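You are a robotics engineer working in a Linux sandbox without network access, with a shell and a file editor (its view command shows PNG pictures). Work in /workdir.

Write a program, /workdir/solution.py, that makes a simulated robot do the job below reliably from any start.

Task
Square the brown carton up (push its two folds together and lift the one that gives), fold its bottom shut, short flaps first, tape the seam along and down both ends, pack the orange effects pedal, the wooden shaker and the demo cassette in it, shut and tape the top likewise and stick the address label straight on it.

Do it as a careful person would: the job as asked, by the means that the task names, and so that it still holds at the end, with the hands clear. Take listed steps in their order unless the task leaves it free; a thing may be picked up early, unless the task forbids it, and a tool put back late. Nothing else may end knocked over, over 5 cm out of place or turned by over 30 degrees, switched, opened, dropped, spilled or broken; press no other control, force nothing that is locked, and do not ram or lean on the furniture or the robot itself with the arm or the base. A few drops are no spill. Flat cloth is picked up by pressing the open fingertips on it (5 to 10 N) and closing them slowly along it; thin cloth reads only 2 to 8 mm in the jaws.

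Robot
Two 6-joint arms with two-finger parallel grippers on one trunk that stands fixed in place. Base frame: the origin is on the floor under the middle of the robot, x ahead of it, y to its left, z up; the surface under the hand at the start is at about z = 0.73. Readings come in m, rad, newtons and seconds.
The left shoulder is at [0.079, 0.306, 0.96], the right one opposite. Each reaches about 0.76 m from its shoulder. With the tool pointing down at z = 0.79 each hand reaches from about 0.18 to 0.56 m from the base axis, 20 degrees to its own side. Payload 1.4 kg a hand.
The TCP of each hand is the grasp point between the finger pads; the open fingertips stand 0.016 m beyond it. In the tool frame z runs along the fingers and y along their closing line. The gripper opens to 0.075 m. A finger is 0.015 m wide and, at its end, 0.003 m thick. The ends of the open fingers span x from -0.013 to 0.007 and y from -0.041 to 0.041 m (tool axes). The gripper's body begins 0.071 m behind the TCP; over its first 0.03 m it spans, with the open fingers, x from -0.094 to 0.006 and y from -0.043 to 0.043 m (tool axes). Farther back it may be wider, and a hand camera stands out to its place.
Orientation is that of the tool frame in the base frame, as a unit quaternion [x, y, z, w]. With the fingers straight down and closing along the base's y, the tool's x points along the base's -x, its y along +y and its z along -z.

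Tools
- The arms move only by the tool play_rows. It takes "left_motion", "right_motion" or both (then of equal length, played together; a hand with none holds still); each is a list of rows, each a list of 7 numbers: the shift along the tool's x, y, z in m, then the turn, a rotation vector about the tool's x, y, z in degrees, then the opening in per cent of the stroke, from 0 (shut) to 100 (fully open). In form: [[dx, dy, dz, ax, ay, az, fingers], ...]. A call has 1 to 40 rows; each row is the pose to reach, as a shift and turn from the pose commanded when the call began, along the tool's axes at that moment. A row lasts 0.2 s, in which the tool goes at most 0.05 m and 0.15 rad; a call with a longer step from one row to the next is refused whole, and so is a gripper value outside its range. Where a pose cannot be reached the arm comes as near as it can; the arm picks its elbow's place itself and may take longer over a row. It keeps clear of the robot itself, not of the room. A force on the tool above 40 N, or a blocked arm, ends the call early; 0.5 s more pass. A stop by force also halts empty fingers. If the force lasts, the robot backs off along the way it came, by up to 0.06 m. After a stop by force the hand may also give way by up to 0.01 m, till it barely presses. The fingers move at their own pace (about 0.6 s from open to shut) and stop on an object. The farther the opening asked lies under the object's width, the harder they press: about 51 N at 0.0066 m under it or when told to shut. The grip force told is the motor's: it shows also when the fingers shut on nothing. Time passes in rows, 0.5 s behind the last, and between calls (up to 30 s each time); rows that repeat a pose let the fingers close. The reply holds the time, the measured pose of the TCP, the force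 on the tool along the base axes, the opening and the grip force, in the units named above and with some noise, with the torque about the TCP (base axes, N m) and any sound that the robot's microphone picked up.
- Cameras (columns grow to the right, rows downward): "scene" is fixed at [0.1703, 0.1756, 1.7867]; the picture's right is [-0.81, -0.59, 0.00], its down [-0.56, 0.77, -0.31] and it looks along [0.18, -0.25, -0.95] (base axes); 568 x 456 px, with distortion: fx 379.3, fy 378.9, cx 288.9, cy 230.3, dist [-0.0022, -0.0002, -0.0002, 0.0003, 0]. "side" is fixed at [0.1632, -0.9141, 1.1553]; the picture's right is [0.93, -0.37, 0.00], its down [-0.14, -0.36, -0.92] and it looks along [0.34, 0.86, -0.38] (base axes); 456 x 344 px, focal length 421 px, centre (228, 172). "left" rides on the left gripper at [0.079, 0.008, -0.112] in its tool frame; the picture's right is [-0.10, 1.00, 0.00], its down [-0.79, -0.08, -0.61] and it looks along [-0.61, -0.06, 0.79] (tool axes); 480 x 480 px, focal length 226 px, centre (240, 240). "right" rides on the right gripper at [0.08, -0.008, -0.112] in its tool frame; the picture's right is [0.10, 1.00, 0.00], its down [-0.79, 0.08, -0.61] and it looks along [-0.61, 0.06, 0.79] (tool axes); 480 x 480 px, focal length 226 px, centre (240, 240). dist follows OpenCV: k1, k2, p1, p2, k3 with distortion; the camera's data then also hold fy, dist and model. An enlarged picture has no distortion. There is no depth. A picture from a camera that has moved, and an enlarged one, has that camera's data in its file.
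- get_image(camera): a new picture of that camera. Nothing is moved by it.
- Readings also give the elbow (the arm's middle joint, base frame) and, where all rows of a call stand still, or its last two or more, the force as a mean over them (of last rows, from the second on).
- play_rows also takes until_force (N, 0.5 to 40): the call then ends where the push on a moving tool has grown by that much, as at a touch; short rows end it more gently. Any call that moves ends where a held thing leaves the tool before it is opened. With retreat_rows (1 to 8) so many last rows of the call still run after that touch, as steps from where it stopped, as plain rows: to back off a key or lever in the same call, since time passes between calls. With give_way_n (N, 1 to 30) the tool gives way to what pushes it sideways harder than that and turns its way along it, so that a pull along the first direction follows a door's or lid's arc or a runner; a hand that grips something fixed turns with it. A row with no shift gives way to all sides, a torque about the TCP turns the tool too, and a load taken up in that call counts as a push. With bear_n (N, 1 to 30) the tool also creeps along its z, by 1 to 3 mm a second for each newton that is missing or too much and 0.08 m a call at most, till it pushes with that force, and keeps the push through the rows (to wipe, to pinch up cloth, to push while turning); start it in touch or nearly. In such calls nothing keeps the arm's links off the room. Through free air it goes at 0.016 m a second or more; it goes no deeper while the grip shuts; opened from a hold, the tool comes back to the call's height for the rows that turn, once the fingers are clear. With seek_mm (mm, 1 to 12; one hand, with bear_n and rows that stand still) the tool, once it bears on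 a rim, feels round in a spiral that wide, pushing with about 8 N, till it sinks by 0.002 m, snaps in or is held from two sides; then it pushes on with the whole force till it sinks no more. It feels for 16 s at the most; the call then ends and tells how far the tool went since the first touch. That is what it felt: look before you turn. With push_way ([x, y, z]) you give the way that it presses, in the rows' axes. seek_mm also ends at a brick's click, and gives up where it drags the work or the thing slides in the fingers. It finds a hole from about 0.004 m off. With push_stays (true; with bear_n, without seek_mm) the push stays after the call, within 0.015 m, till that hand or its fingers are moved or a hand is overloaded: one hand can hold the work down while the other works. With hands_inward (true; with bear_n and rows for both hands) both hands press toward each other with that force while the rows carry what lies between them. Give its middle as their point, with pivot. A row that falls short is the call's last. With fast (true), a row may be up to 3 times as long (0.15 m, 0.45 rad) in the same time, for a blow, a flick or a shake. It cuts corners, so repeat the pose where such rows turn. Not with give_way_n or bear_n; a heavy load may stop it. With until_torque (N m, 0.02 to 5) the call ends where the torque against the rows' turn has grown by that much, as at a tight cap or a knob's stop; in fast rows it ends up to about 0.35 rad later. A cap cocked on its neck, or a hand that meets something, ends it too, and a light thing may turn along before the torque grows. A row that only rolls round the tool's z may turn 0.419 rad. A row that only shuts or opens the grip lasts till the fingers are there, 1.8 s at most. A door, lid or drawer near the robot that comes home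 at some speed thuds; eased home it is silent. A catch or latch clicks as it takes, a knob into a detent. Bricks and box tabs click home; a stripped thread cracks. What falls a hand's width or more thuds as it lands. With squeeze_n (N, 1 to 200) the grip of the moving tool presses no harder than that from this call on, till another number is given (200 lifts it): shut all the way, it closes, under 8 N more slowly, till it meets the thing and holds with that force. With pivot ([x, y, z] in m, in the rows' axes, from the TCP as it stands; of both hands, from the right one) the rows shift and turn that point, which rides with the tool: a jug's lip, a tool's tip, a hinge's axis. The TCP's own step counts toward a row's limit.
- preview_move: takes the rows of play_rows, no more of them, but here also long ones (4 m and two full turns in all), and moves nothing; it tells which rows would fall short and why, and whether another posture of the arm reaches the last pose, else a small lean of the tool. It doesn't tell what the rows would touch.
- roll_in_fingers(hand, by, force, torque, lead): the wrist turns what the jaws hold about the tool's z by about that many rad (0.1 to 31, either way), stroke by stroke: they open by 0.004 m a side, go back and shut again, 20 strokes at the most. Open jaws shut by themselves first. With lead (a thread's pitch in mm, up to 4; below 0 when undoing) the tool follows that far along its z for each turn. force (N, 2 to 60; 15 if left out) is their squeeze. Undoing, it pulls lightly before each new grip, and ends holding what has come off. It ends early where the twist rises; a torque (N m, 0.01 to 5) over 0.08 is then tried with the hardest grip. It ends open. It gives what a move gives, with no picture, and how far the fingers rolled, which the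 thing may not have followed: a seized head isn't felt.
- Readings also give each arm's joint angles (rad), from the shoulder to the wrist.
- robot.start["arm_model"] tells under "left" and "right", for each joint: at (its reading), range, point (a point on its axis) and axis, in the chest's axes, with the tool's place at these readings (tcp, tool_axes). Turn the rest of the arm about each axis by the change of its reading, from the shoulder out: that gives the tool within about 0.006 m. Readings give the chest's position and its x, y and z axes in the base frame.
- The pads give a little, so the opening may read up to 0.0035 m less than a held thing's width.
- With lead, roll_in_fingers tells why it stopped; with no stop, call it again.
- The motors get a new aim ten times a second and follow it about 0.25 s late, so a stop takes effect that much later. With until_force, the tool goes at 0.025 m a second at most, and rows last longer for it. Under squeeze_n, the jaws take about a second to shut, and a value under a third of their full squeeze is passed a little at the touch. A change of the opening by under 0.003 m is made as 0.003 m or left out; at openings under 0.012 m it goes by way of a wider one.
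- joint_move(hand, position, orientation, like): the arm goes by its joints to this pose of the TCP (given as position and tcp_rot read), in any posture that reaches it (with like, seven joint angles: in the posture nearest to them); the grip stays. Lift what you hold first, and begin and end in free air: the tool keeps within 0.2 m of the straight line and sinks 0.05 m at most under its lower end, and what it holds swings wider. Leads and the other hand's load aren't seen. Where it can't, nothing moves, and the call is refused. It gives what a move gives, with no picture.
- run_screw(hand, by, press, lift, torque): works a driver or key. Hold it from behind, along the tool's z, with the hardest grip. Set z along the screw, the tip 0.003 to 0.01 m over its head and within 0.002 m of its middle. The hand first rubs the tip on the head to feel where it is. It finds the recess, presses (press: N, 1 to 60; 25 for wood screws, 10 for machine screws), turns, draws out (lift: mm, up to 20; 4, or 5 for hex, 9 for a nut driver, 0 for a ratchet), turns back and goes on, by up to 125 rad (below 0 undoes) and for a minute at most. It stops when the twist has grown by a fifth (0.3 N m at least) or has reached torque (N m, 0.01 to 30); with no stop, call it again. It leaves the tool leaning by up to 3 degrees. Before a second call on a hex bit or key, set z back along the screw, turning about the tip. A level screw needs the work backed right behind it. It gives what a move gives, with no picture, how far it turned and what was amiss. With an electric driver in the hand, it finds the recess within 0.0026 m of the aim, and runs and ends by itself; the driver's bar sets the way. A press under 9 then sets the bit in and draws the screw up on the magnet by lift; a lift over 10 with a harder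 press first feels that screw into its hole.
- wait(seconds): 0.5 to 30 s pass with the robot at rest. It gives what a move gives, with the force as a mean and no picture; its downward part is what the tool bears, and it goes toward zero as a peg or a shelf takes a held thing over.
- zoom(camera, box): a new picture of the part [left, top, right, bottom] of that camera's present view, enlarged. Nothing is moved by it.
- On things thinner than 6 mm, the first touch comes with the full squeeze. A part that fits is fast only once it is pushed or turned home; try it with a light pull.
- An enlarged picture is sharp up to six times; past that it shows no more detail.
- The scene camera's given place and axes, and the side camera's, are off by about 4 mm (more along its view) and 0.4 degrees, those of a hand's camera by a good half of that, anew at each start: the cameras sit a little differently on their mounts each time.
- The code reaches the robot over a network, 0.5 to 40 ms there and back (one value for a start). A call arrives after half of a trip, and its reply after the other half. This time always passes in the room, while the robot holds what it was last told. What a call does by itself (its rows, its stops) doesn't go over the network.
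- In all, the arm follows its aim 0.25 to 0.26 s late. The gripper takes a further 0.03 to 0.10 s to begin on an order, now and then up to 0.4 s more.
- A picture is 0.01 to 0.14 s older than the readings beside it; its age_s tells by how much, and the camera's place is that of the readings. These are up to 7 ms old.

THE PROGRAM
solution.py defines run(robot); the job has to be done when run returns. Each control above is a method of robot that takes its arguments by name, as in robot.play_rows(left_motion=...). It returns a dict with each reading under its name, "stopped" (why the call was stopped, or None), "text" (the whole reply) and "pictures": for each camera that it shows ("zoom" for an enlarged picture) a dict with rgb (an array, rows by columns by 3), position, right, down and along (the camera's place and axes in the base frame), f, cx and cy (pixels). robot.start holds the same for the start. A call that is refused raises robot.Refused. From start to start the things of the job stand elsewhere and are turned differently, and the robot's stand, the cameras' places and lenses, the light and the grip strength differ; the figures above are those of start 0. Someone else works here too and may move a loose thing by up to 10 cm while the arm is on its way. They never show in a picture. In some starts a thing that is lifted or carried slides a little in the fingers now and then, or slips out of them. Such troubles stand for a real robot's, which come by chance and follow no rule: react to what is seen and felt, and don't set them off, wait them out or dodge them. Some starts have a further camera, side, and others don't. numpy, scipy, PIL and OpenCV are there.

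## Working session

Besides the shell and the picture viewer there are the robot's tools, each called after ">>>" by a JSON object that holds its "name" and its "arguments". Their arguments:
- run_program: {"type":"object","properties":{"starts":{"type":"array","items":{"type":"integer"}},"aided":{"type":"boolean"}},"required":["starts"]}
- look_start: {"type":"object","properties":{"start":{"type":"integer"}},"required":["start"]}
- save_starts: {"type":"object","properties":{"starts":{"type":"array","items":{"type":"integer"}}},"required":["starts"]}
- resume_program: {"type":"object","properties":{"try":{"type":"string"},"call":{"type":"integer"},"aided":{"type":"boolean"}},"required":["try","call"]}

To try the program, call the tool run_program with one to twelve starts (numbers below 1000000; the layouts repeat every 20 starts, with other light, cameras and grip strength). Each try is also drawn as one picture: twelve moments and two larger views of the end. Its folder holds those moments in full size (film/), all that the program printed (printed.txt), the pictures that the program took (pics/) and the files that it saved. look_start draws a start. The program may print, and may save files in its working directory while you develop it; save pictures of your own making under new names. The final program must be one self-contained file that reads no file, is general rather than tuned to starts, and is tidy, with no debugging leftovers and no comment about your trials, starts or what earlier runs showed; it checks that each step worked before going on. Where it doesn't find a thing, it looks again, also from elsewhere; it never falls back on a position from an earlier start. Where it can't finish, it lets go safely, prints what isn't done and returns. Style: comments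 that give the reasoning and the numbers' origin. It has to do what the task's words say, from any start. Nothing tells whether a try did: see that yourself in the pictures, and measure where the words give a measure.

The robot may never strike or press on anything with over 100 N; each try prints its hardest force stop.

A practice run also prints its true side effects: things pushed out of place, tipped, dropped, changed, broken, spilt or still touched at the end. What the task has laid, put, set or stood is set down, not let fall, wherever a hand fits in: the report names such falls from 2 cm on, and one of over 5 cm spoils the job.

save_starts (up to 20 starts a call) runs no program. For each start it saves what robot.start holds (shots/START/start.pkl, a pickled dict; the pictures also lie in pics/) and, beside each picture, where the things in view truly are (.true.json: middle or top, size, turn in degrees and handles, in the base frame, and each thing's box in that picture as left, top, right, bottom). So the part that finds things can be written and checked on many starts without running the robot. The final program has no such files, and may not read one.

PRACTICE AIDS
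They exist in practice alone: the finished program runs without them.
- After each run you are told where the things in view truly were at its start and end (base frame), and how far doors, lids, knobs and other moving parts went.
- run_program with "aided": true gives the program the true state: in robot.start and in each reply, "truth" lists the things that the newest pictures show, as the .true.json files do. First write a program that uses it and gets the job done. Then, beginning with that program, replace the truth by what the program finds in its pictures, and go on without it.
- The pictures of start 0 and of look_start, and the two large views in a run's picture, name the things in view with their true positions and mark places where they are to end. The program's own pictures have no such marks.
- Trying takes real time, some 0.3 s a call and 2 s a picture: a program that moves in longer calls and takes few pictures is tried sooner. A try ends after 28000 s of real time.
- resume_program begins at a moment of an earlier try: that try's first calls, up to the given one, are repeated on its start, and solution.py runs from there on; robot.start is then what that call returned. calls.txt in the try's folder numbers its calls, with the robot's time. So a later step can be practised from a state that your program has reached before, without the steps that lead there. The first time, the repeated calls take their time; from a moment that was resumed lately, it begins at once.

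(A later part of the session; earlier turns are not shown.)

```bash
cd /workdir; cat src/b_body.py; cat src/c_space.py
```

```text
from a_base import *

# Each hand's camera in its tool frame, from the robot's description.
CAMERA = {hand: Pose((0.0795, 0.008 * side, -0.112), aim(vec(-0.61, -0.06 * side, 0.79), vec(-0.1 * side, 1, 0)))
          for hand, side in zip(HANDS, (1, -1))}


class View:
    """A picture with its camera: maps between pixels and the base frame."""

    def __init__(self, data, correction=Pose()):
        self.rgb = np.ascontiguousarray(data["rgb"])
        self.size = vec(*self.rgb.shape[1::-1])
        self.given = Pose(data["position"], aim(data["along"], np.array(data["right"], float)))
        self.pose = correction * self.given
        self.f = vec(data["f"], data.get("fy", data["f"]))
        self.c = vec(data["cx"], data["cy"])
        self.dist = np.array(data.get("dist", np.zeros(5)), float)

    def pixel(self, points):
        d = (points - self.pose.p) @ self.pose.R
        xy = d[..., :2] / np.maximum(d[..., 2:], 1e-3)
        if self.dist.any():
            k1, k2, p1, p2, k3 = self.dist
            x, y = xy[..., 0], xy[..., 1]
            r2 = np.minimum(x * x + y * y, 1.5)
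            radial = 1 + r2 * (k1 + r2 * (k2 + r2 * k3))
            xy = np.stack([x * radial + 2 * p1 * x * y + p2 * (r2 + 2 * x * x),
                           y * radial + p1 * (r2 + 2 * y * y) + 2 * p2 * x * y], -1)
        return xy * self.f + self.c - 0.5

    def ray(self, pixels):
        xy = (np.asarray(pixels, float) + 0.5 - self.c) / self.f
        if self.dist.any():
            xy = cv2.undistortPoints(xy.reshape(-1, 1, 2), np.eye(3), self.dist).reshape(xy.shape)
        return np.concatenate([xy, np.ones_like(xy[..., :1])], -1) @ self.pose.R.T

    def hit(self, pixels, z):
        """Where the pixels' rays meet the level z."""
        d = self.ray(pixels)
        return self.pose.p + d * ((z - self.pose.p[2]) / d[..., 2:])


class Body:
    """The robot's controls in absolute, corrected poses. Keeps track of the commanded pose of each hand.

    `read` is each arm as its motors tell it, `arm` as it truly is; they are alike until the calibration.
    """

    def __init__(self, robot):
        self.robot = robot
        self.state = dict(robot.start)
        chest = Pose(self.state["chest position"], np.array(self.state["chest axes"]).T)
        self.read = {h: Kinematics(robot.start["arm_model"][h], chest) for h in HANDS}
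        self.arm = dict(self.read)
        self.mounts = {camera: Pose() for camera in HANDS + ("scene",)}  # how each camera is off
        self.cmd = {h: self.pose(h) for h in HANDS}
        self.grip = {h: 0.075 for h in HANDS}

    def call(self, name, **arguments):
        reply = getattr(self.robot, name)(**arguments)
        self.state.update(reply)
        return reply

    def joints(self, hand):
        return np.array(self.state[hand + "_joint angles"])[Kinematics.REAL]

    def correction(self, hand, q, mount=Pose()):
        """The motion from where the tool (or what is mounted on it) is read at these angles to where it is."""
        return self.arm[hand].chain(q)[0] * mount * self.read[hand].chain(q)[0].inv()

    def pose(self, hand):
        told = Pose(self.state[hand + "_position"], Rotation.from_quat(self.state[hand + "_tcp_rot"]).as_matrix())
        return self.correction(hand, self.joints(hand)) * told

    def force(self, hand):
        return np.array(self.state[hand + "_force"])

    def width(self, hand):
        return self.state[hand + "_grip_width"]

    def view(self, camera, data):
        mount = self.mounts[camera]
        return View(data, self.correction(camera, self.joints(camera), mount) if camera in HANDS else mount)

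    def wait(self, seconds=0.5):
        self.call("wait", seconds=seconds)

    def move(self, paths, speed=0.15, spin=35.0, hold=0, **options):
        """Lead the hands through their lists of poses (m/s, degrees/s); both keep in step.

        A number in a list is a new opening in m. Returns why the move was stopped, or None.
        """
        paths = {h: list(p) if isinstance(p, (list, tuple)) else [p] for h, p in paths.items()}
        now = {h: (self.cmd[h], self.grip[h]) for h in paths}
        rows = []
        for k in range(max(len(p) for p in paths.values())):
            goal, count = dict(now), 1
            for h, path in paths.items():
                if k < len(path) and isinstance(path[k], Pose):
                    goal[h] = (path[k], now[h][1])
                    far, angle = now[h][0].gap(path[k])
                    # A row lasts 0.2 s and may go 0.05 m and 0.15 rad, of which the correction may take a little.
                    count = max(count, int(np.ceil(max(far / min(0.2 * speed, 0.045),
                                                       angle / min(0.2 * spin * DEG, 0.135)) - 1e-6)))
                elif k < len(path):
                    goal[h] = (now[h][0], float(np.clip(path[k], 0, 0.075)))
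            rows += [{h: (now[h][0].toward(goal[h][0], i / count), goal[h][1]) for h in paths}
                     for i in range(1, count + 1)]
            now = goal
        rows += [now] * hold
        for first in range(0, len(rows), 40):
            stopped = self.play(rows[first:first + 40], options)
            if stopped:
                return stopped
        return None

    def glide(self, paths, **options):
        """A move that nothing should stop."""
        stopped = self.move(paths, **options)
        if stopped:
            raise (Slipped if "held thing" in stopped else Failed)(f"a move was stopped: {stopped}")

    def motions(self, rows):
        """Rows of {hand: (pose, opening)} as the robot takes them."""
        motions = {}
        for h in rows[0]:
            poses = Pose.stack([self.cmd[h]] + [row[h][0] for row in rows])
            told = self.correction(h, self.arm[h].solve(poses)[0]).inv() * poses
            steps = told[0].inv() * told[1:]
            openings = [row[h][1] / 0.00075 for row in rows]
            motions[h + "_motion"] = np.column_stack([steps.p, rotvec(steps.R) / DEG, np.clip(openings, 0, 100)]).tolist()
        return motions

    def allowed(self, paths):
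        """Whether the robot would let the hands go through these equally long lists of poses."""
        rows = [{h: (pose, self.grip[h]) for h, pose in zip(paths, poses)} for poses in zip(*paths.values())]
        return "fall short" not in self.robot.preview_move(**self.motions(rows))["text"]

    def play(self, rows, options):
        """Play up to 40 rows, and work out where the robot's commands have been left."""
        before = {h: self.pose(h) for h in HANDS}
        reply = self.call("play_rows", **self.motions(rows), **options)
        stopped = reply["stopped"]
        short = re.search(r"(\w+) hand out of reach[^:]*: row \d+[^;]*; short by ([\d.]+)", reply["text"])
        found = re.search(r"row (\d+)", stopped or (short.group() if short else ""))  # either one ends the call
        last = min(int(found.group(1)), len(rows)) if found else len(rows)
        self.grip.update({h: opening for h, (_, opening) in rows[last - 1 if stopped else -1].items()})
        if stopped and "now the measured one" in reply["text"]:
            self.cmd = {h: self.pose(h) if h in rows[0] else before[h] for h in HANDS}
            return stopped
        for h in rows[0]:
            start, end = ([self.cmd[h]] + [row[h][0] for row in rows])[last - 1:last + 1]
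            line, share = end.p - start.p, 1.0
            if stopped:
                # The command is left on the stopped row's line, as far along as the tool got.
                share = np.clip((self.pose(h).p - start.p) @ line / max(line @ line, 1e-8), -3, 1)
            elif short and short.group(1) == h:
                share = max(1 - float(short.group(2)) / max(np.linalg.norm(line), 1e-4), 0)
            self.cmd[h] = end if share == 1 else start.toward(end, float(share))
        far = max(self.cmd[h].gap(goal)[0] for h, (goal, _) in rows[-1].items())
        return stopped or (short.group() if far > 0.03 else None)
from b_body import *

TIP = 0.016  # the fingertips stand this far beyond the TCP
CUBE = np.array(list(itertools.product((-1.0, 1.0), repeat=3)))


def tipped(point, R):
    """The TCP pose that puts the fingertips' end at `point`."""
    return Pose(point - TIP * R[..., 2], R)


def by_tip(point, along, camera_side):
    return tipped(point, aim(along, camera_side))


def hand_balls(opening):
    """The gripper as balls (x, y, z, radius) in the tool frame, for an opening in m. The fingertips come first."""
    balls = []
    # A finger is a wedge: flat on the camera's side, widening toward -x, thickening outward.
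    for back, width, thick in ((0.003, 0.010, 0.003), (0.012, 0.020, 0.005), (0.024, 0.031, 0.007),
                               (0.038, 0.043, 0.013), (0.052, 0.056, 0.020), (0.066, 0.078, 0.026),
                               (0.082, 0.102, 0.030)):
        r = thick / 2
        balls += [(x, side * (opening / 2 + r), TIP - back, r) for side in (-1, 1)
                  for x in np.linspace(0.007 - r, 0.007 - width + r, 2 if back < 0.02 else 4)]
    balls += [(x, y, -0.088, 0.014) for x in (-0.007, -0.032, -0.057, -0.082) for y in (-0.03, 0.03)]
    balls += [(x, 0, -0.088, 0.014) for x in (-0.007, -0.044, -0.082)]
    balls += [(-0.08, 0, -0.11, 0.016)] + [(-0.044, 0, z, 0.031) for z in (-0.115, -0.14, -0.166)]
    balls += [(x, 0, -0.127, 0.010) for x in (0.0, 0.02, 0.04, 0.06)] + [(0.085, 0, -0.126, 0.022)]
    return np.array(balls)


# The robot keeps its hands off its own body by a coarser shape: these balls, and one of 74 mm round the wrist's pitch joint.
# They were fitted to what preview_move refuses, which they miss by 8 mm at the most.
GUARD = np.array([(-0.027, 0, -0.038, 0.087), (-0.037, 0, -0.065, 0.096), (0.088, 0, -0.122, 0.045), (-0.043, 0, -0.162, 0.062)])


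def sized(points, radii):
    return np.concatenate([points, np.broadcast_to(np.asarray(radii, float)[..., None], points.shape[:-1] + (1,))], -1)


def placed(balls, pose):
    return sized(pose(balls[:, :3]), balls[:, 3])


def arm_balls(arm, q, carried):
    """Balls in the base frame: first those `carried` in the tool frame, then the arm's links."""
    pose, points, _ = arm.chain(q)
    shoulder, elbow, pitch, yaw = (points[..., i, :] for i in (1, 2, 3, 4))
    wrist = pose(arm.wrist)
    motor = unit(yaw - wrist)  # the wrist yaw motor sits beside the hand, on its axis
    links = [(elbow + (pitch - elbow) * s, 0.045 - 0.008 * s) for s in np.linspace(0, 1, 7)]
    links += [(shoulder + (elbow - shoulder) * s, 0.04) for s in (0.5, 0.75)]
    links += [(wrist + motor * 0.055, 0.036), ((wrist + pitch) / 2 + motor * 0.045, 0.034)]
    links = sized(np.stack([p for p, _ in links], -2), [r for _, r in links])
    return np.concatenate([placed(carried, pose), links], -2)


class Block:
    """A box that stands for a thing the arms must keep off."""

    def __init__(self, name, frame, size):
        self.name, self.frame, self.half = name, frame, np.array(size, float) / 2

    def distance(self, points):
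        d = np.abs((points - self.frame.p) @ self.frame.R) - self.half
        outside = np.maximum(d, 0)
        return np.sqrt(dot(outside, outside)) + np.minimum(d.max(-1), 0)

    def corners(self):
        return self.frame(CUBE * self.half)

    def within(self, parent, name=None):
        """This block, given in the frame `parent`, in the frame that `parent` is given in."""
        return Block(name or self.name, parent * self.frame, 2 * self.half)

    def balls(self, radius):
        """The box's shell as balls of this radius, in the parent frame."""
        inner = np.maximum(self.half - 0.8 * radius, 0)
        axes = [np.linspace(-h, h, int(np.ceil(h / radius * 1.2)) + 1) for h in inner]
        points = xyz(*grid(*axes))
        return sized(self.frame(points[(np.abs(points) >= inner - 1e-9).any(-1)]), radius)


def span(xs, ys, zs, name=""):
    """The block between these limits."""
    limits = np.array([xs, ys, zs], float)
    return Block(name, Pose(limits.mean(1)), np.ptp(limits, axis=1))


class Cloud:
    """Balls as an obstacle: the other arm and what it holds."""

    def __init__(self, name, balls):
        radii = np.ceil(balls[:, 3] / 0.004 - 0.25) * 0.004  # a few sizes, each with its search tree
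        self.name, self.trees = name, [(KDTree(balls[radii == radius, :3]), radius) for radius in np.unique(radii)]

    def distance(self, points):
        return np.min([tree.query(points)[0] - radius for tree, radius in self.trees], 0)


def gaps(balls, obstacles):
    """Each ball's gap to the nearest obstacle, up to 0.1 m."""
    least = np.full(balls.shape[:-1], 0.1)
    flat = balls.reshape(-1, 4)
    low, high = flat[:, :3].min(0, initial=9), flat[:, :3].max(0, initial=-9)
    for thing in obstacles:
        if thing.distance((low + high) / 2) < np.linalg.norm(high - low) / 2 + 0.1:
            least = np.minimum(least, thing.distance(balls[..., :3]) - balls[..., 3])
    return least


def in_parts(function, *stacks, size=400):
    """A function's values for long stacks of arguments, taken a part at a time to spare the memory."""
    return np.concatenate([function(*(stack[k:k + size] for stack in stacks)) for k in range(0, len(stacks[0]), size)])


def clearance(balls, obstacles):
    if balls.ndim == 3 and balls.size > 400000:
        return in_parts(lambda some: gaps(some, obstacles).min(-1), balls, size=1 + 100000 // balls.shape[1])
    return gaps(balls, obstacles).min(-1)


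def orientations(most=70, step=10, rolls=24):
    """A grid of tool axes that lean up to `most` degrees from straight down."""
    leans = [turn(heading(azimuth), lean) for lean in np.arange(0, most + 1, step)
             for azimuth in np.linspace(0, 360, max(1, round(360 * sin(lean) / step)), endpoint=False)]
    upright = aim(-UP, heading(np.arange(rolls) * 360 / rolls))
    return (np.array(leans)[:, None] @ upright).reshape(-1, 3, 3)


def find_way(start, goal, free, low, high, rng):
    """A list of joint angles from start to goal with `free` straight moves between them (two growing trees)."""
    if free(start, goal):
        return [start, goal]
    trees = [([start], [None]), ([goal], [None])]
    for k in range(600):
        (nodes, parents), (others, _) = trees[k % 2], trees[1 - k % 2]
        middle = start + (goal - start) * rng.random()
        target = np.clip(middle + rng.normal(size=6) * vec(0.6, 0.6, 0.6, 0.6, 0.5, 0.6) * (0.5 + k / 200), low, high)
        near = int(np.linalg.norm(np.array(nodes) - target, axis=1).argmin())
        step = target - nodes[near]
        new = nodes[near] + step * min(1, 0.6 / np.linalg.norm(step))
        if not free(nodes[near], new):
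            continue
        nodes.append(new)
        parents.append(near)
        meet = int(np.linalg.norm(np.array(others) - new, axis=1).argmin())
        if free(new, others[meet]):
            halves = []
            for (points, links), i in zip(trees, (len(nodes) - 1, meet)[::1 - 2 * (k % 2)]):
                halves.append([])
                while i is not None:
                    halves[-1].append(points[i])
                    i = links[i]
            way = halves[0][::-1] + halves[1]
            short = [way[0]]
            while len(way) > 1:
                way = way[next(i for i in range(len(way) - 1, 0, -1) if i == 1 or free(way[0], way[i])):]
                short.append(way[0])
            return short
    return None


class Mover(Body):
    """A body that knows what stands around it and plans its moves."""

    def __init__(self, robot):
        super().__init__(robot)
        self.load = {h: np.zeros((0, 4)) for h in HANDS}  # what each hand holds, as balls in the tool frame
        self.rng = np.random.default_rng(0)
        x, z = self.arm["left"].base[[0, 2]]
        # The plate that carries the arms, the mast between them and the arms' pedestals.
        self.trunk = [span((x - 0.16, x + 0.1), (-0.412, 0.412), (z - 0.17, z - 0.117), "plate"),
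                      Block("mast", Pose((x - 0.09, 0, z + 0.36)), (0.12, 0.12, 0.96))]
        self.trunk += [Block("pedestal", Pose(self.arm[h].base - 0.04 * UP), (0.08, 0.08, 0.16)) for h in HANDS]
        self.core = [span((-0.2, x + 0.078), (-0.412, 0.412), (0, z - 0.117))]  # what GUARD has to stay off
        self.core += [Block("pedestal", Pose(self.arm[h].base - 0.02 * UP), (0.055, 0.055, 0.09)) for h in HANDS]

    def carried(self, hand, opening=None):
        opening = self.grip[hand] if opening is None else opening
        return np.vstack([hand_balls(opening), self.load[hand]])

    def body_gap(self, hand, q):
        """How much nearer to its body the robot would let an arm come."""
        pose, points, _ = self.arm[hand].chain(q)
        return clearance(np.concatenate([placed(GUARD, pose), sized(points[..., 3:4, :], 0.074)], -2), self.core) - 0.004

    def guard(self, hand, command):
        """An arm as the robot takes it when it keeps the two apart: as commanded and read, fingers open, links 14 mm thicker.

        That agrees with preview_move to about 15 mm.
        """
        balls = arm_balls(self.read[hand], self.arm[hand].solve(command)[0], hand_balls(0.075)[np.r_[0:48:3, 48:68]])
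        balls[..., -11:, 3] += 0.014
        return balls

    def other(self, hand):
        """The other arm as an obstacle."""
        h = HANDS[hand == "left"]
        return Cloud(h + " arm", np.vstack([arm_balls(self.arm[h], self.joints(h), self.carried(h))[20:],
                                            placed(self.guard(h, self.cmd[h]), self.arm[hand].mount)]))

    def ease(self, hand, poses, far, near=(), opening=None):
        """How well poses suit the arm: 1 with 0.35 rad to every joint's stop and 3 cm of room, 0 at the limit.

        What the fingers work on is `near`: to that, the gap need only grow with the distance from their tips.
        """
        if poses.p.size > 3 * 800:
            return in_parts(lambda k: self.ease(hand, poses[k], far, near, opening), np.arange(len(poses.p)), size=800)
        q, margin = self.arm[hand].solve(poses)
        balls = arm_balls(self.arm[hand], q, self.carried(hand, opening))
        room = np.minimum(clearance(balls, list(far) + self.trunk), self.body_gap(hand, q)) / 0.03
        back = np.linalg.norm(balls[..., 8:, :3] - poses(0, 0, TIP)[..., None, :], axis=-1)
        close = (gaps(balls[..., 8:, :], near) / np.minimum(0.3 * back, 0.025)).min(-1)
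        return np.minimum(np.minimum(room, close), margin / 0.35)

    def travel(self, hand, goal, obstacles, speed=0.24):
        """Take a hand to a pose through free air, 3 cm clear of everything where its ends allow that."""
        arm, carried = self.arm[hand], self.carried(hand, max(self.width(hand), self.grip[hand]))
        obstacles = list(obstacles) + self.trunk + [self.other(hand)]
        (start, _), (end, margin) = arm.solve(self.cmd[hand]), arm.solve(goal)
        if margin < -0.02:
            raise Failed(f"the {hand} arm does not reach its goal")

        def room(q):
            return np.minimum(clearance(arm_balls(arm, q, carried), obstacles), self.body_gap(hand, q) + 0.01)

        ends = np.array([start, end])
        tight = room(ends)

        def between(a, b, step):
            return np.linspace(a, b, int(np.abs(b - a).max() / step) + 2)

        for wanted in (0.03, 0.015, 0.006):
            def free(a, b):
                q = between(a, b, 0.05)
                away = np.abs(q[:, None] - ends).max(-1)
                need = np.minimum((tight - 0.003 + 0.06 * away).min(-1), wanted)
                return (room(q) >= need).all()

            way = find_way(start, end, free, arm.low + 0.05, arm.high - 0.05, self.rng)
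            if way:
                break
        else:
            raise Failed(f"no free way for the {hand} arm")
        fine = arm.chain(np.vstack([between(a, b, 0.01)[1:] for a, b in zip(way, way[1:])]))[0]
        poses = [self.cmd[hand]]
        for k in range(1, len(fine.p)):
            far, angle = poses[-1].gap(fine[k])
            if far > 0.2 * speed or angle > 0.14:
                poses.append(fine[k - 1])
        self.glide({hand: poses[1:] + [goal]}, speed=0.25, spin=42)
```

```bash
cd /workdir; for s in 79 83 40; do echo "=== $s"; grep -n -E "shift|arrange|TROUBLE|Cramped|MARK|found|find|taken|drag|places|Failed" runs/114_start$s/log.txt | grep -v "File\|raise" | cut -c1-150 | awk '{k=$0; sub(/^[0-9]+:/,"",k); if(k!=p) print; p=k}' | head -60; done
```

```text
=== 79
2:MARK survey call 71 t=102 real 105 MB 207
3:places [  0.44  -0.2  -58.  ] [1.12 0.01]
5:arrange 37 0.65 0.52 [0.99, 1.0, 1.0, 1.0, 1.0, 1.0]
6:shift effects pedal left 5.12 [0.3415 0.0637 2.5536] [  0.28   0.14 -75.  ]
8:[79 t=125] taken effects pedal left 0.0395 [ 0.  0. -1.]
38:MARK square call 127 t=199 real 127 MB 207
39:places [  0.44  -0.2  -58.  ] [1.12 0.03]
40:arrange 40 -0.27 -1.07 [-0.05, -0.27, 1.0, 1.0, 0.33, -0.26]
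41:TROUBLE 11, in <lambda>
45:    self.stand_up(*self.work_places(tops))
48:    k = self.arrange([("right", pose, 0.04, []) for pose in poses[:2] + poses[4:9:2] + poses[-1:]],
52:a_base.Cramped: there is no room for the hands
55:arrange 137 1.0 1.6 [1.0, 1.0, 1.0, 1.0, 1.0, 1.0]
73:places [  0.44  -0.2  -58.  ] [1.12 0.03]
74:arrange 101 0.62 1.29 [0.62, 0.63, 1.0, 1.0, 0.76, 0.63]
78:MARK stand call 170 t=310 real 151 MB 207
79:arrange 26 0.4 1.12 [1.0, 0.82, 0.53, 0.53, 0.89, 0.4]
93:arrange 45 -0.04 -0.17 [0.46, -0.01, -0.04, 0.59, 0.86, 0.07]
94:TROUBLE Traceback (most recent call last):
107:    k = self.arrange(stations, liking)
110:a_base.Cramped: there is no room for the hands
113:places [  0.44  -0.2  -58.  ] [1.12 0.11]
114:arrange 51 0.25 0.99 [0.57, 0.61, 0.87, 0.25]
115:drag [  0.4356  -0.2022 -46.3005] [  0.44  -0.2  -54.  ] 15
117:places [  0.439  -0.201 -53.626] [1. 1.]
118:places [  0.44  -0.2  -58.  ] [1.12 0.11]
119:arrange 46 0.2 0.81 [0.82, 0.39, 0.32, 0.31, 0.39, 0.2]
135:arrange 15 0.32 1.05 [1.0, 0.59, 0.32, 0.94, 1.0, 1.0]
137:arrange 452 0.27 1.02 [0.3, 0.27]
150:arrange 115 0.3 1.04 [1.0, 0.82, 0.3, 0.41, 0.65, 0.65]
162:places [  0.43   -0.203 -62.297] [-1. -1.]
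163:places [  0.44  -0.2  -58.  ] [1.12 0.11]
164:arrange 31 1.0 1.6 [1.0, 1.0, 1.0, 1.0]
165:drag [  0.4299  -0.2031 -62.2974] [  0.44  -0.2  -58.  ] 31
167:places [  0.437  -0.201 -57.895] [1.17 1.17]
168:places [  0.44  -0.2  -58.  ] [1.12 0.11]
169:MARK close1 call 282 t=515 real 199 MB 207
170:arrange 0 0.58 1.26 [1.0, 1.0, 1.0, 0.58, 1.0, 1.0, 1.0]
171:TROUBLE dir/src/m_tape.py", line 152, in tape
178:    self.shift(thing, frames[ease > 0.3], (ease + self.nearness(thing, frames))[ease > 0.3])
182:a_base.Cramped: the tape gun can't be moved
185:places [  0.44  -0.2  -58.  ] [1.12 0.11]
186:arrange 31 1.0 1.6 [1.0, 1.0, 1.0, 1.0]
187:drag [  0.4365  -0.2012 -58.5539] [  0.44  -0.2  -58.  ] 31
189:places [  0.437  -0.201 -57.918] [1.16 1.16]
190:places [  0.44  -0.2  -58.  ] [1.12 0.11]
191:arrange 0 0.59 1.28 [1.0, 1.0, 1.0, 0.59, 1.0, 1.0, 1.0]
192:TROUBLE dir/src/m_tape.py", line 152, in tape
199:    self.shift(thing, frames[ease > 0.3], (ease + self.nearness(thing, frames))[ease > 0.3])
203:a_base.Cramped: the tape gun can't be moved
206:places [  0.44  -0.2  -58.  ] [1.12 0.11]
207:arrange 31 1.0 1.6 [1.0, 1.0, 1.0, 1.0]
208:drag [  0.4372  -0.2016 -58.6646] [  0.44  -0.2  -58.  ] 31
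210:places [  0.438  -0.202 -57.599] [1.2 1.2]
211:places [  0.44  -0.2  -58.  ] [1.12 0.11]
212:arrange 0 0.59 1.27 [1.0, 1.0, 1.0, 0.59, 1.0, 1.0, 1.0]
213:TROUBLE dir/src/m_tape.py", line 152, in tape
220:    self.shift(thing, frames[ease > 0.3], (ease + self.nearness(thing, frames))[ease > 0.3])
224:a_base.Cramped: the tape gun can't be moved
227:places [  0.44  -0.2  -58.  ] [1.12 0.11]
=== 83
2:MARK survey call 65 t=86 real 93 MB 200
3:places [  0.4   -0.22 -62.  ] [ 1.   -0.18]
5:arrange 38 0.41 -0.07 [1.0, 1.0, 1.0, 1.0, 1.0, 1.0]
6:shift tape gun right 5.18 [ 0.4663 -0.5091 13.0373] [ 0.54 -0.56 30.  ]
8:[74 t=115] taken tape gun right 0.0216 [ 0.26  0.   -0.97]
27:arrange 21 0.39 1.11 [1.0, 1.0, 1.0, 1.0, 1.0, 1.0]
45:arrange 21 0.5 1.2 [0.99, 1.0, 1.0, 1.0, 1.0, 1.0]
63:arrange 5 0.31 1.05 [1.0, 1.0, 1.0, 1.0, 1.0, 1.0]
81:arrange 5 0.47 1.18 [0.62, 0.64, 0.66, 1.0, 1.0, 1.0]
99:arrange 5 -0.02 -1.26 [0.89, 1.0, 1.0, -0.02, 1.0, 1.0]
100:TROUBLE all last):
111:    k = self.arrange(stations, liking - np.abs(twist) / 80, swept)
114:a_base.Cramped: there is no room for the hands
117:arrange 25 0.56 1.25 [0.74, 0.74, 1.0, 1.0, 1.0, 1.0]
118:arrange 26 1.0 0.4 [1.0, 1.0, 1.0, 1.0]
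119:shift tape gun right 3.68 [ 0.5371 -0.5603 29.6299] [ 0.56 -0.6  15.  ]
122:shift tape gun right 3.81 [ 0.547  -0.5781 15.3843] [ 0.56 -0.6  15.  ]
124:[235 t=431] taken tape gun right 0.0218 [ 0.5  -0.   -0.87]
125:drag [  0.3969  -0.3064 -69.2186] [  0.3469  -0.2564 -69.2186] 150 -15
128:places [  0.4   -0.22 -62.  ] [ 1.   -0.18]
130:arrange 105 0.83 1.47 [0.95, 0.95, 0.93, 1.0, 1.0, 1.0]
135:arrange 105 0.84 1.47 [0.95, 0.95, 0.93, 1.0, 1.0, 1.0]
165:MARK square call 301 t=564 real 564 MB 279
166:places [  0.4   -0.22 -62.  ] [ 1.   -0.18]
167:arrange 17 0.64 1.31 [0.64, 0.79, 1.0, 1.0, 0.92, 0.9]
170:MARK stand call 313 t=599 real 41 MB 279
171:arrange 7 1.0 1.6 [1.0, 1.0, 1.0, 1.0, 1.0]
174:arrange 19 0.7 1.36 [1.0, 0.83, 0.7, 0.71, 0.8, 0.73]
191:arrange 52 0.45 1.16 [1.0, 0.75, 0.73, 0.97, 0.97, 0.45]
209:arrange 15 0.25 1.0 [1.0, 0.58, 0.25, 0.91, 1.0, 1.0]
211:arrange 451 0.67 1.34 [0.67, 0.98]
224:arrange 115 0.29 1.03 [1.0, 0.81, 0.29, 0.4, 0.65, 0.65]
236:places [  0.377  -0.219 -65.866] [0.88 0.88]
237:places [  0.4   -0.22 -62.  ] [ 1.   -0.18]
238:MARK close1 call 419 t=781 real 158 MB 279
239:arrange 0 0.39 1.12 [1.0, 1.0, 0.79, 0.39, 0.97, 1.0, 0.98]
240:shift tape gun right 4.2 [ 0.5585 -0.5972 15.6631] [ 0.5  -0.54 45.  ]
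242:[428 t=795] taken tape gun right 0.0218 [ 0.5  -0.   -0.87]
244:[446 t=822] taken tape gun right 0.0218 [ 0.26  0.   -0.97]
247:arrange 0 -0.02 -0.07 [1.0, 1.0, 0.87, -0.02, 0.83, 1.0, 0.66]
248:TROUBLE Traceback (most recent call last):
259:    self.arrange(stations, 0.0, swept)
263:a_base.Cramped: there is no room for the hands
266:places [  0.4   -0.22 -62.  ] [ 1.   -0.18]
267:arrange 67 0.99 1.59 [1.0, 1.0, 1.0, 1.0]
268:drag [  0.3668  -0.1952 -64.0096] [  0.38  -0.22 -66.  ] 31
270:places [  0.378  -0.216 -65.523] [0.87 0.87]
271:places [  0.4   -0.22 -62.  ] [ 1.   -0.18]
272:arrange 0 0.38 1.1 [1.0, 1.0, 0.81, 0.38, 0.98, 1.0, 0.99]
273:TROUBLE s["tape gun"], uses(self.things["tape gun"]))
279:    self.shift(thing, frames[ease > 0.3], (ease + self.nearness(thing, frames))[ease > 0.3])
283:a_base.Cramped: the tape gun can't be moved
286:places [  0.4   -0.22 -62.  ] [ 1.   -0.18]
287:arrange 31 1.0 1.6 [1.0, 1.0, 1.0, 1.0]
288:drag [  0.3777  -0.2165 -65.5576] [  0.4   -0.22 -62.  ] 31
290:places [  0.399  -0.218 -61.876] [1.05 1.05]
291:places [  0.4   -0.22 -62.  ] [ 1.   -0.18]
292:arrange 0 0.5 1.2 [1.0, 1.0, 0.83, 0.5, 1.0, 1.0, 1.0]
293:TROUBLE s["tape gun"], uses(self.things["tape gun"]))
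299:    self.shift(thing, frames[ease > 0.3], (ease + self.nearness(thing, frames))[ease > 0.3])
=== 40
2:MARK survey call 65 t=89 real 92 MB 202
3:places [  0.38  -0.22 -66.  ] [ 0.8  -0.23]
5:arrange 37 0.47 -0.03 [0.99, 0.99, 1.0, 0.63, 1.0, 1.0]
6:shift tape gun right 3.05 [ 0.5105 -0.5258  6.3177] [ 0.58 -0.6   0.  ]
8:[74 t=117] taken tape gun right 0.0217 [ 0.5  -0.   -0.87]
26:arrange 81 0.46 0.37 [0.84, 0.86, 0.85, 1.0, 1.0, 1.0]
27:shift effects pedal left 4.71 [  0.3978  -0.0204 137.6999] [ 0.32  0.1  75.  ]
29:shift effects pedal left 4.86 [  0.397   -0.0082 144.3688] [ 0.32  0.1  75.  ]
31:[123 t=206] taken effects pedal left 0.0395 [-0.26  0.   -0.97]
62:MARK square call 173 t=283 real 241 MB 243
63:places [  0.44  -0.16 -58.  ] [1.07 0.47]
64:arrange 41 0.74 1.39 [0.83, 0.75, 1.0, 1.0, 1.0, 0.83]
67:MARK stand call 184 t=321 real 53 MB 243
68:arrange 6 0.98 1.58 [0.98, 1.0, 1.0, 1.0, 1.0]
71:arrange 19 0.74 1.39 [1.0, 0.86, 0.74, 0.74, 0.82, 0.74]
85:arrange 52 0.45 1.16 [1.0, 0.68, 0.66, 0.99, 0.96, 0.45]
103:arrange 20 0.25 0.99 [0.95, 0.77, 0.25, 0.75, 1.0, 1.0]
105:arrange 875 0.37 1.1 [0.37, 0.73]
118:arrange 125 0.41 1.13 [1.0, 0.92, 0.41, 0.47, 0.76, 0.76]
130:places [  0.409  -0.157 -59.364] [0.53 0.53]
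131:places [  0.46  -0.14 -54.  ] [1.14 0.8 ]
132:arrange 58 0.97 1.57 [1.0, 1.0, 1.0, 1.0]
133:drag [  0.4087  -0.157  -59.3645] [  0.44  -0.16 -58.  ] 22
135:places [  0.435  -0.161 -57.505] [1.16 1.16]
136:places [  0.46  -0.14 -54.  ] [1.14 0.8 ]
137:MARK close1 call 293 t=515 real 179 MB 243
138:arrange 0 0.56 1.24 [1.0, 1.0, 1.0, 0.56, 1.0, 1.0, 1.0]
139:shift tape gun right 4.15 [ 0.5831 -0.6004  0.5268] [  0.58  -0.5  -90.  ]
141:[302 t=530] taken tape gun right 0.0217 [ 0.5  -0.   -0.87]
143:shift tape gun right 4.15 [ 0.6011 -0.5832 -7.7519] [  0.58  -0.5  -90.  ]
145:[318 t=558] taken tape gun right 0.0217 [ 0.5   0.   -0.87]
147:[335 t=588] taken tape gun right 0.0217 [ 0.26  0.   -0.97]
187:MARK seal1 call 401 t=720 real 206 MB 261
188:arrange 0 0.39 1.12 [1.0, 0.99, 1.0, 0.99, 1.0, 1.0, 1.0, 1.0]
199:places [  0.44  -0.16 -58.  ] [1.35 0.97]
200:places [  0.418  -0.178 -59.324] [1.3 1.3]
201:places [  0.44  -0.16 -58.  ] [1.35 0.97]
202:MARK turn call 417 t=770 real 56 MB 261
204:[424 t=781] taken effects pedal right 0.0395 [ 0.28 -0.   -0.96]
214:MARK pedal call 436 t=801 real 23 MB 261
216:[443 t=812] taken shaker right 0.0353 [ 0.22 -0.   -0.98]
221:[456 t=833] taken shaker right 0.0353 [ 0.22 -0.   -0.98]
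233:MARK shaker call 472 t=859 real 47 MB 261
235:[480 t=872] taken cassette right 0.0163 [ 0.09 -0.34 -0.94]
246:MARK cassette call 496 t=896 real 34 MB 261
247:places [  0.418  -0.179 -58.889] [1.28 1.28]
248:places [  0.44  -0.16 -54.  ] [1.4  1.24]
249:arrange 19 0.74 1.39 [1.0, 0.86, 0.74, 0.74, 0.82, 0.74]
263:arrange 52 0.45 1.16 [1.0, 1.0, 0.91, 0.91, 0.91, 0.45]
279:arrange 17 0.2 0.81 [0.94, 0.59, 0.2, 0.73, 1.0, 1.0]
281:arrange 466 0.47 1.17 [0.47, 0.5]
294:arrange 125 0.41 1.13 [1.0, 0.92, 0.41, 0.47, 0.76, 0.76]
305:places [  0.415  -0.185 -59.048] [1.23 1.23]
306:places [  0.44  -0.16 -54.  ] [1.4  1.24]
307:MARK close2 call 581 t=1036 real 135 MB 261
308:arrange 0 0.66 1.33 [1.0, 1.0, 1.0, 0.87, 0.76, 1.0, 0.69]
310:[589 t=1051] taken tape gun right 0.0217 [ 0.26  0.   -0.97]
359:arrange 0 -1.93 -7.71 [1.0, 1.0, 1.0, -1.93, -1.49, -0.49, -1.66]
360:TROUBLE Traceback (most recent call last):
371:    self.arrange(stations, 0.0, swept)
```

```bash
cd /workdir; cat src/h_survey.py; sed -n 1,200p t/p31.py; cat t/ckl.py; cat t/r7.py
```

```text
from g_things import *

BENCH_TOP = span((0.0, 1.2), (-1.0, 1.0), (BENCH - 0.3, BENCH), "bench")
# Before the things are known, the arms keep above all that may lie on the bench.
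UNKNOWN = span((0.0, 1.2), (-1.0, 1.0), (BENCH - 0.3, BENCH + 0.09), "low things")
# The part of the bench on which the job's things may lie.
WORK_AREA = np.array([(x, y, BENCH) for x in np.linspace(0.25, 0.65, 6) for y in np.linspace(-0.55, 0.25, 11)])


def around(point, radius):
    return point + radius * heading(np.arange(0, 360, 45))


class Surveyor(Looker):
    """A robot that finds the job's things and keeps track of them."""

    def __init__(self, robot):
        super().__init__(robot)
        self.things = the_things()
        self.carton = self.things["carton"]
        self.ground = Ground(super().develop("scene", self.lens["scene"]), [])

    def develop(self, camera, data):
        """The floor may have the colour of card; it is darker than a carton that stands out over the bench's edge."""
        picture = super().develop(camera, data)
        if camera == "scene":
            beyond = silhouette(picture.view, [np.c_[self.ground.rim, [BENCH] * 4]]) == 0
            picture.trust[beyond & (picture.light < -0.15) & (picture.evidence("card", "wood") > 0)] = 0
        return picture

    def on_bench(self, *but):
        return [thing for thing in self.things.values() if thing.frame is not None and thing not in but]

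    def obstacles(self, *but):
        """All that the arms must keep off, but for the things named."""
        return [BENCH_TOP] + self.ground.blocks + [block for thing in self.on_bench(*but) for block in thing.solid()]

    def face(self, hand, point, normal):
        """Show a point to the hand's camera, as nearly from along `normal` as there is room for."""
        poses, ease = self.showing(hand, point, self.obstacles())
        way = np.linalg.norm(self.arm[hand].solve(poses)[0] - self.joints(hand), axis=1)
        score = np.minimum(4 * ease, 2) + 2 * unit((poses * CAMERA[hand]).p - point) @ normal - 0.1 * way
        self.move({hand: [0.0]})
        self.travel(hand, poses[int(score.argmax())], self.obstacles())
        self.wait()

    def possible(self, point):
        """Whether one of the job's things can be at this point: on the bench, within reach, not in a sign."""
        signs = [block for block in self.ground.blocks if block.name == "sign"]
        reach = min(np.linalg.norm(point - arm.base) for arm in self.arm.values())
        return self.ground.depth(point) > 0.005 and reach < 0.78 and point[1] < 0.35 and clearance(sized(point, 0)[None], signs) > 0

    def in_sight(self, points):
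        """Whether points are inside the scene camera's picture."""
        view = self.expected("scene")
        pixels = view.pixel(points)
        return ((pixels > 0) & (pixels < view.size)).all(-1)

    def search(self, thing, obstacles):
        """Find a thing with the scene camera: where it was, where its colour shows, and then all over the bench."""
        others = [hull for other in self.on_bench(thing) for hull in other.shape()]
        radius = 0.07 + np.ptp(np.vstack(thing.hulls), axis=0).max() / 2

        def spots():
            if thing.frame is not None:
                self.clear_view(np.vstack(thing.shape()), obstacles)
                yield thing.middle()
            self.clear_view(WORK_AREA, obstacles)
            yield from thing.hints(self.look(), self.possible, others)[:10]
            yield from (vec(x, y, BENCH) for x in (0.22, 0.37, 0.52, 0.67) for y in np.arange(-0.55, 0.3, 0.16))

        for spot in spots():
            found = thing.candidates(self.look("scene", around(spot, radius)), self.possible, others)
            if found:
                close = self.look("scene", np.vstack(thing.shape(flat_pose(*found[0][0]))))
                place, match = thing.fit([close], found[0][0], others, (0.005, 0.005, 4))
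                shown = thing.shown(close, flat_pose(*place), others)
                if match > thing.least_match and max(shown) > 0.2 and self.possible(thing.middle(flat_pose(*place))):
                    thing.frame = flat_pose(*place)
                    # With much of a part hidden or outside the picture, a thing might be turned any way.
                    return thing is self.carton or min(shown) > 0.4
        return False

    def search_by_hand(self, thing, obstacles):
        """Look for a thing with the hands' cameras, which see behind what hides it from the scene camera."""
        others = [hull for other in self.on_bench(thing) for hull in other.shape()]
        spots = [] if thing.frame is None else [thing.middle()]
        for spot in spots + [vec(x, y, BENCH) for x, y in ((0.3, 0), (0.45, -0.15), (0.45, 0.15), (0.4, -0.45))]:
            hand = HANDS[int(spot[1] < -0.05)]
            for pose in self.viewpoints(hand, spot, obstacles + [UNKNOWN], 3):
                self.travel(hand, pose, obstacles + [UNKNOWN])
                self.wait()
                picture = self.look(hand)
                found = thing.candidates(picture, self.possible, others)
                if found and found[0][1] > 0.6:
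                    thing.frame = flat_pose(*thing.fit([picture], found[0][0], others, (0.005, 0.005, 4))[0])
                    return True
            self.park(hand, obstacles + [UNKNOWN])
        return False

    def find(self, thing, obstacles=None):
        obstacles = self.obstacles() if obstacles is None else obstacles
        if not (self.search(thing, obstacles) or self.search_by_hand(thing, obstacles)):
            raise Failed(f"the {thing.name} is not to be seen")
        # Carton and label look the same when turned half round; the one lies with x to the right, the other with x ahead.
        if thing is self.carton and thing.frame.R[1, 0] > 0 or thing.name == "label" and thing.frame.R[0, 0] < 0:
            thing.frame = thing.frame.turned(UP, 180, thing.middle())

    def track(self, *stances):
        """Look where the carton has got to. If it isn't as expected, it may also be in one of these other stances."""
        carton = self.carton
        others = [hull for other in self.on_bench(carton) for hull in other.shape()]

        def close_look():
            self.clear_view(np.vstack([np.vstack(carton.shape())[::3], carton.middle()]), self.obstacles())
            return self.look("scene", np.vstack([around(corner, 0.04) for corner in carton.solid()[0].corners()]))

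        if carton.track(close_look(), others) > 0.93:
            return
        self.clear_view(WORK_AREA, self.obstacles())
        wide = self.look("scene", around(carton.middle(), 0.38))
        guesses = [(carton.track(wide, others), copy.copy(carton)), *carton.guesses(wide, (carton.stance,) + stances, self.possible, others)]
        rough, likeliest = max(guesses, key=lambda guess: guess[0])
        carton.__dict__.update(likeliest.__dict__)
        close = close_look()
        fits = [(guess.track(close, others), guess) for match, guess in guesses if match > rough - 0.12]
        match, best = max(fits, key=lambda fit: fit[0])
        carton.__dict__.update(best.__dict__)
        if match < 0.82:
            raise Failed("the carton does not lie or stand as it should")

    def survey(self):
        """Calibrate arms and cameras on the flat carton, then find everything."""
        flat = self.carton
        for h in HANDS:
            self.park(h, [UNKNOWN] + self.ground.blocks, WORK_AREA)
        self.move({h: [0.0] for h in HANDS})
        self.ground = Ground(self.look(), [])
        rough = [UNKNOWN] + self.ground.blocks
        for _ in range(3):
            self.find(flat, rough)
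            before, shots = flat.frame, []
            for h in HANDS:
                for pose in self.viewpoints(h, flat.middle(), rough, 6):
                    self.travel(h, pose, rough)
                    self.wait()
                    shots.append((h, self.joints(h), *border_map(self.look(h))))
                self.park(h, rough, WORK_AREA)
            self.find(flat, rough)
            if before.gap(flat.frame)[0] > 0.004:
                continue  # someone has moved it in between
            shots.append(("scene", None, *border_map(self.look("scene", np.vstack(flat.shape())))))
            told = {h: self.read[h].chain(self.arm[h].solve(self.cmd[h])[0])[0] for h in HANDS}
            place, share = self.calibrate(place_of(flat.frame), shots)
            self.cmd = {h: self.correction(h, self.read[h].solve(told[h])[0]) * told[h] for h in HANDS}
            if share > 0.5:
                break
        else:
            raise Failed("the cameras could not be calibrated")
        flat.frame = flat_pose(*place)
        for thing in list(self.things.values())[1:]:
            self.find(thing, rough)
            thing.home = thing.frame
        self.clear_view(WORK_AREA, rough)
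        self.ground = Ground(self.look(), [np.vstack([block.corners() for block in thing.solid()]) for thing in self.on_bench()])
import os; os.environ['V']='2'
from dry import *
def show(run,mark,name):
    b=load(run,mark,Dry); t=b.things[name]
    print('==',run,name,P(t.frame),'home',P(t.home),'carton',P(b.carton.frame),{k[:4]:P(v.frame) for k,v in b.things.items() if v.frame is not None})
    print([ (o.name,np.round(o.frame.p*1000).astype(int).tolist(),np.round(o.half*1000).astype(int).tolist()) for o in b.ground.blocks if np.linalg.norm(o.frame.p[:2]-t.frame.p[:2])<0.35])
    for hand,ch,n in (('right',uses(t),'use'),('right',grasps(t),'gr'),('left',grasps(t),'gr')):
        tools,coming,liking=ch; poses=t.frame*coming; ease=b.can_take(hand,t,poses); k=ease.argmax()
        def w(p):
            arm=b.arm[hand]; q,m=arm.solve(p); balls=arm_balls(arm,q,b.carried(hand,b.opening_for(t)))
            r={f"{o.name}.{i}:":float(clearance(balls,[o])/0.03) for i,o in enumerate(b.obstacles(t)[1:]+b.trunk)}; r['core']=float(b.body_gap(hand,q)/0.03)
            r[f'joint{np.minimum(q-arm.low,arm.high-q).argmin()}']=float(m/0.35)
            return [(k,round(r[k],2)) for k in sorted(r,key=r.get)[:2]]
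        print(hand,n,round(ease[k],2),(ease>0.08).sum(),w(poses[k]),w(poses[k]*Pose(-0.06*UP)))
    return b
if __name__=='__main__':
    show('112_start40','close1','tape gun'); show('112_start72','pedal','shaker'); show('112_start56','pedal','shaker'); show('112_start47','close1','tape gun')
from off import *
import builtins, types
builtins.save=builtins.keep=lambda *a:None; builtins.log=print; builtins.peek=lambda *a,**k:None; builtins.now=lambda b:''
def load(run,name,cls):
    d=sorted(glob.glob(f'/workdir/runs/{run}*'))[0]
    k=[l.split() for l in open(d+'/marks.txt') if l.split()[0]==name][-1][2]
    d,start,_,_=pickle.load(open(f'/workdir/ck/{k}.pkl','rb'))
    b=cls(types.SimpleNamespace(start=start)); d.pop("trunk"); d.pop("loose",0); b.__dict__.update(d)
    def play(rows,options):
        for h in rows[-1]: b.cmd[h],b.grip[h]=rows[-1][h]
        setq(b,{h:b.arm[h].solve(b.cmd[h])[0] for h in HANDS})
        for h in HANDS: b.state[h+'_grip_width']=b.grip[h] if h not in b.held else 0.022
        m=min(b.arm[h].solve(Pose.stack([r[h][0] for r in rows]))[1].min() for h in rows[0])
        if m<0: print('   !! out of reach',list(rows[0]),round(m,2))
    b.play=play; b.wait=lambda *a:None; b.track=lambda *a:None; b.confirm=lambda *a:True; b.find=lambda *a:None
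    return b
def pic(b,run,name,cam='scene'):
    import json; from PIL import Image
    d=sorted(glob.glob(f'/workdir/runs/{run}*'))[0]; j=json.load(open(f'{d}/pics/{name}.json')); j['rgb']=np.array(Image.open(f'{d}/pics/{name}.png').convert('RGB'))
    return b.develop(cam,j)
from r6 import *
import q_job
from q_job import *
q_job.traceback=traceback
class Dev(Worker):
    def __init__(s,r): super().__init__(r); B[0]=s
TAGS='survey square stand close1 seal1 turn pedal shaker cassette close2 seal2 label tidy'.split()
def stage(k):
    def f(b):
        bad=b.attempt(b.steps()[k][1])
        if k==0: errors(b)
        if k==8: inside(b,'all')
        if bad: raise bad
    return f
STEPS=[(t,stage(k)) for k,t in enumerate(TAGS)]
def run(robot): stages(robot,Dev,STEPS)
```

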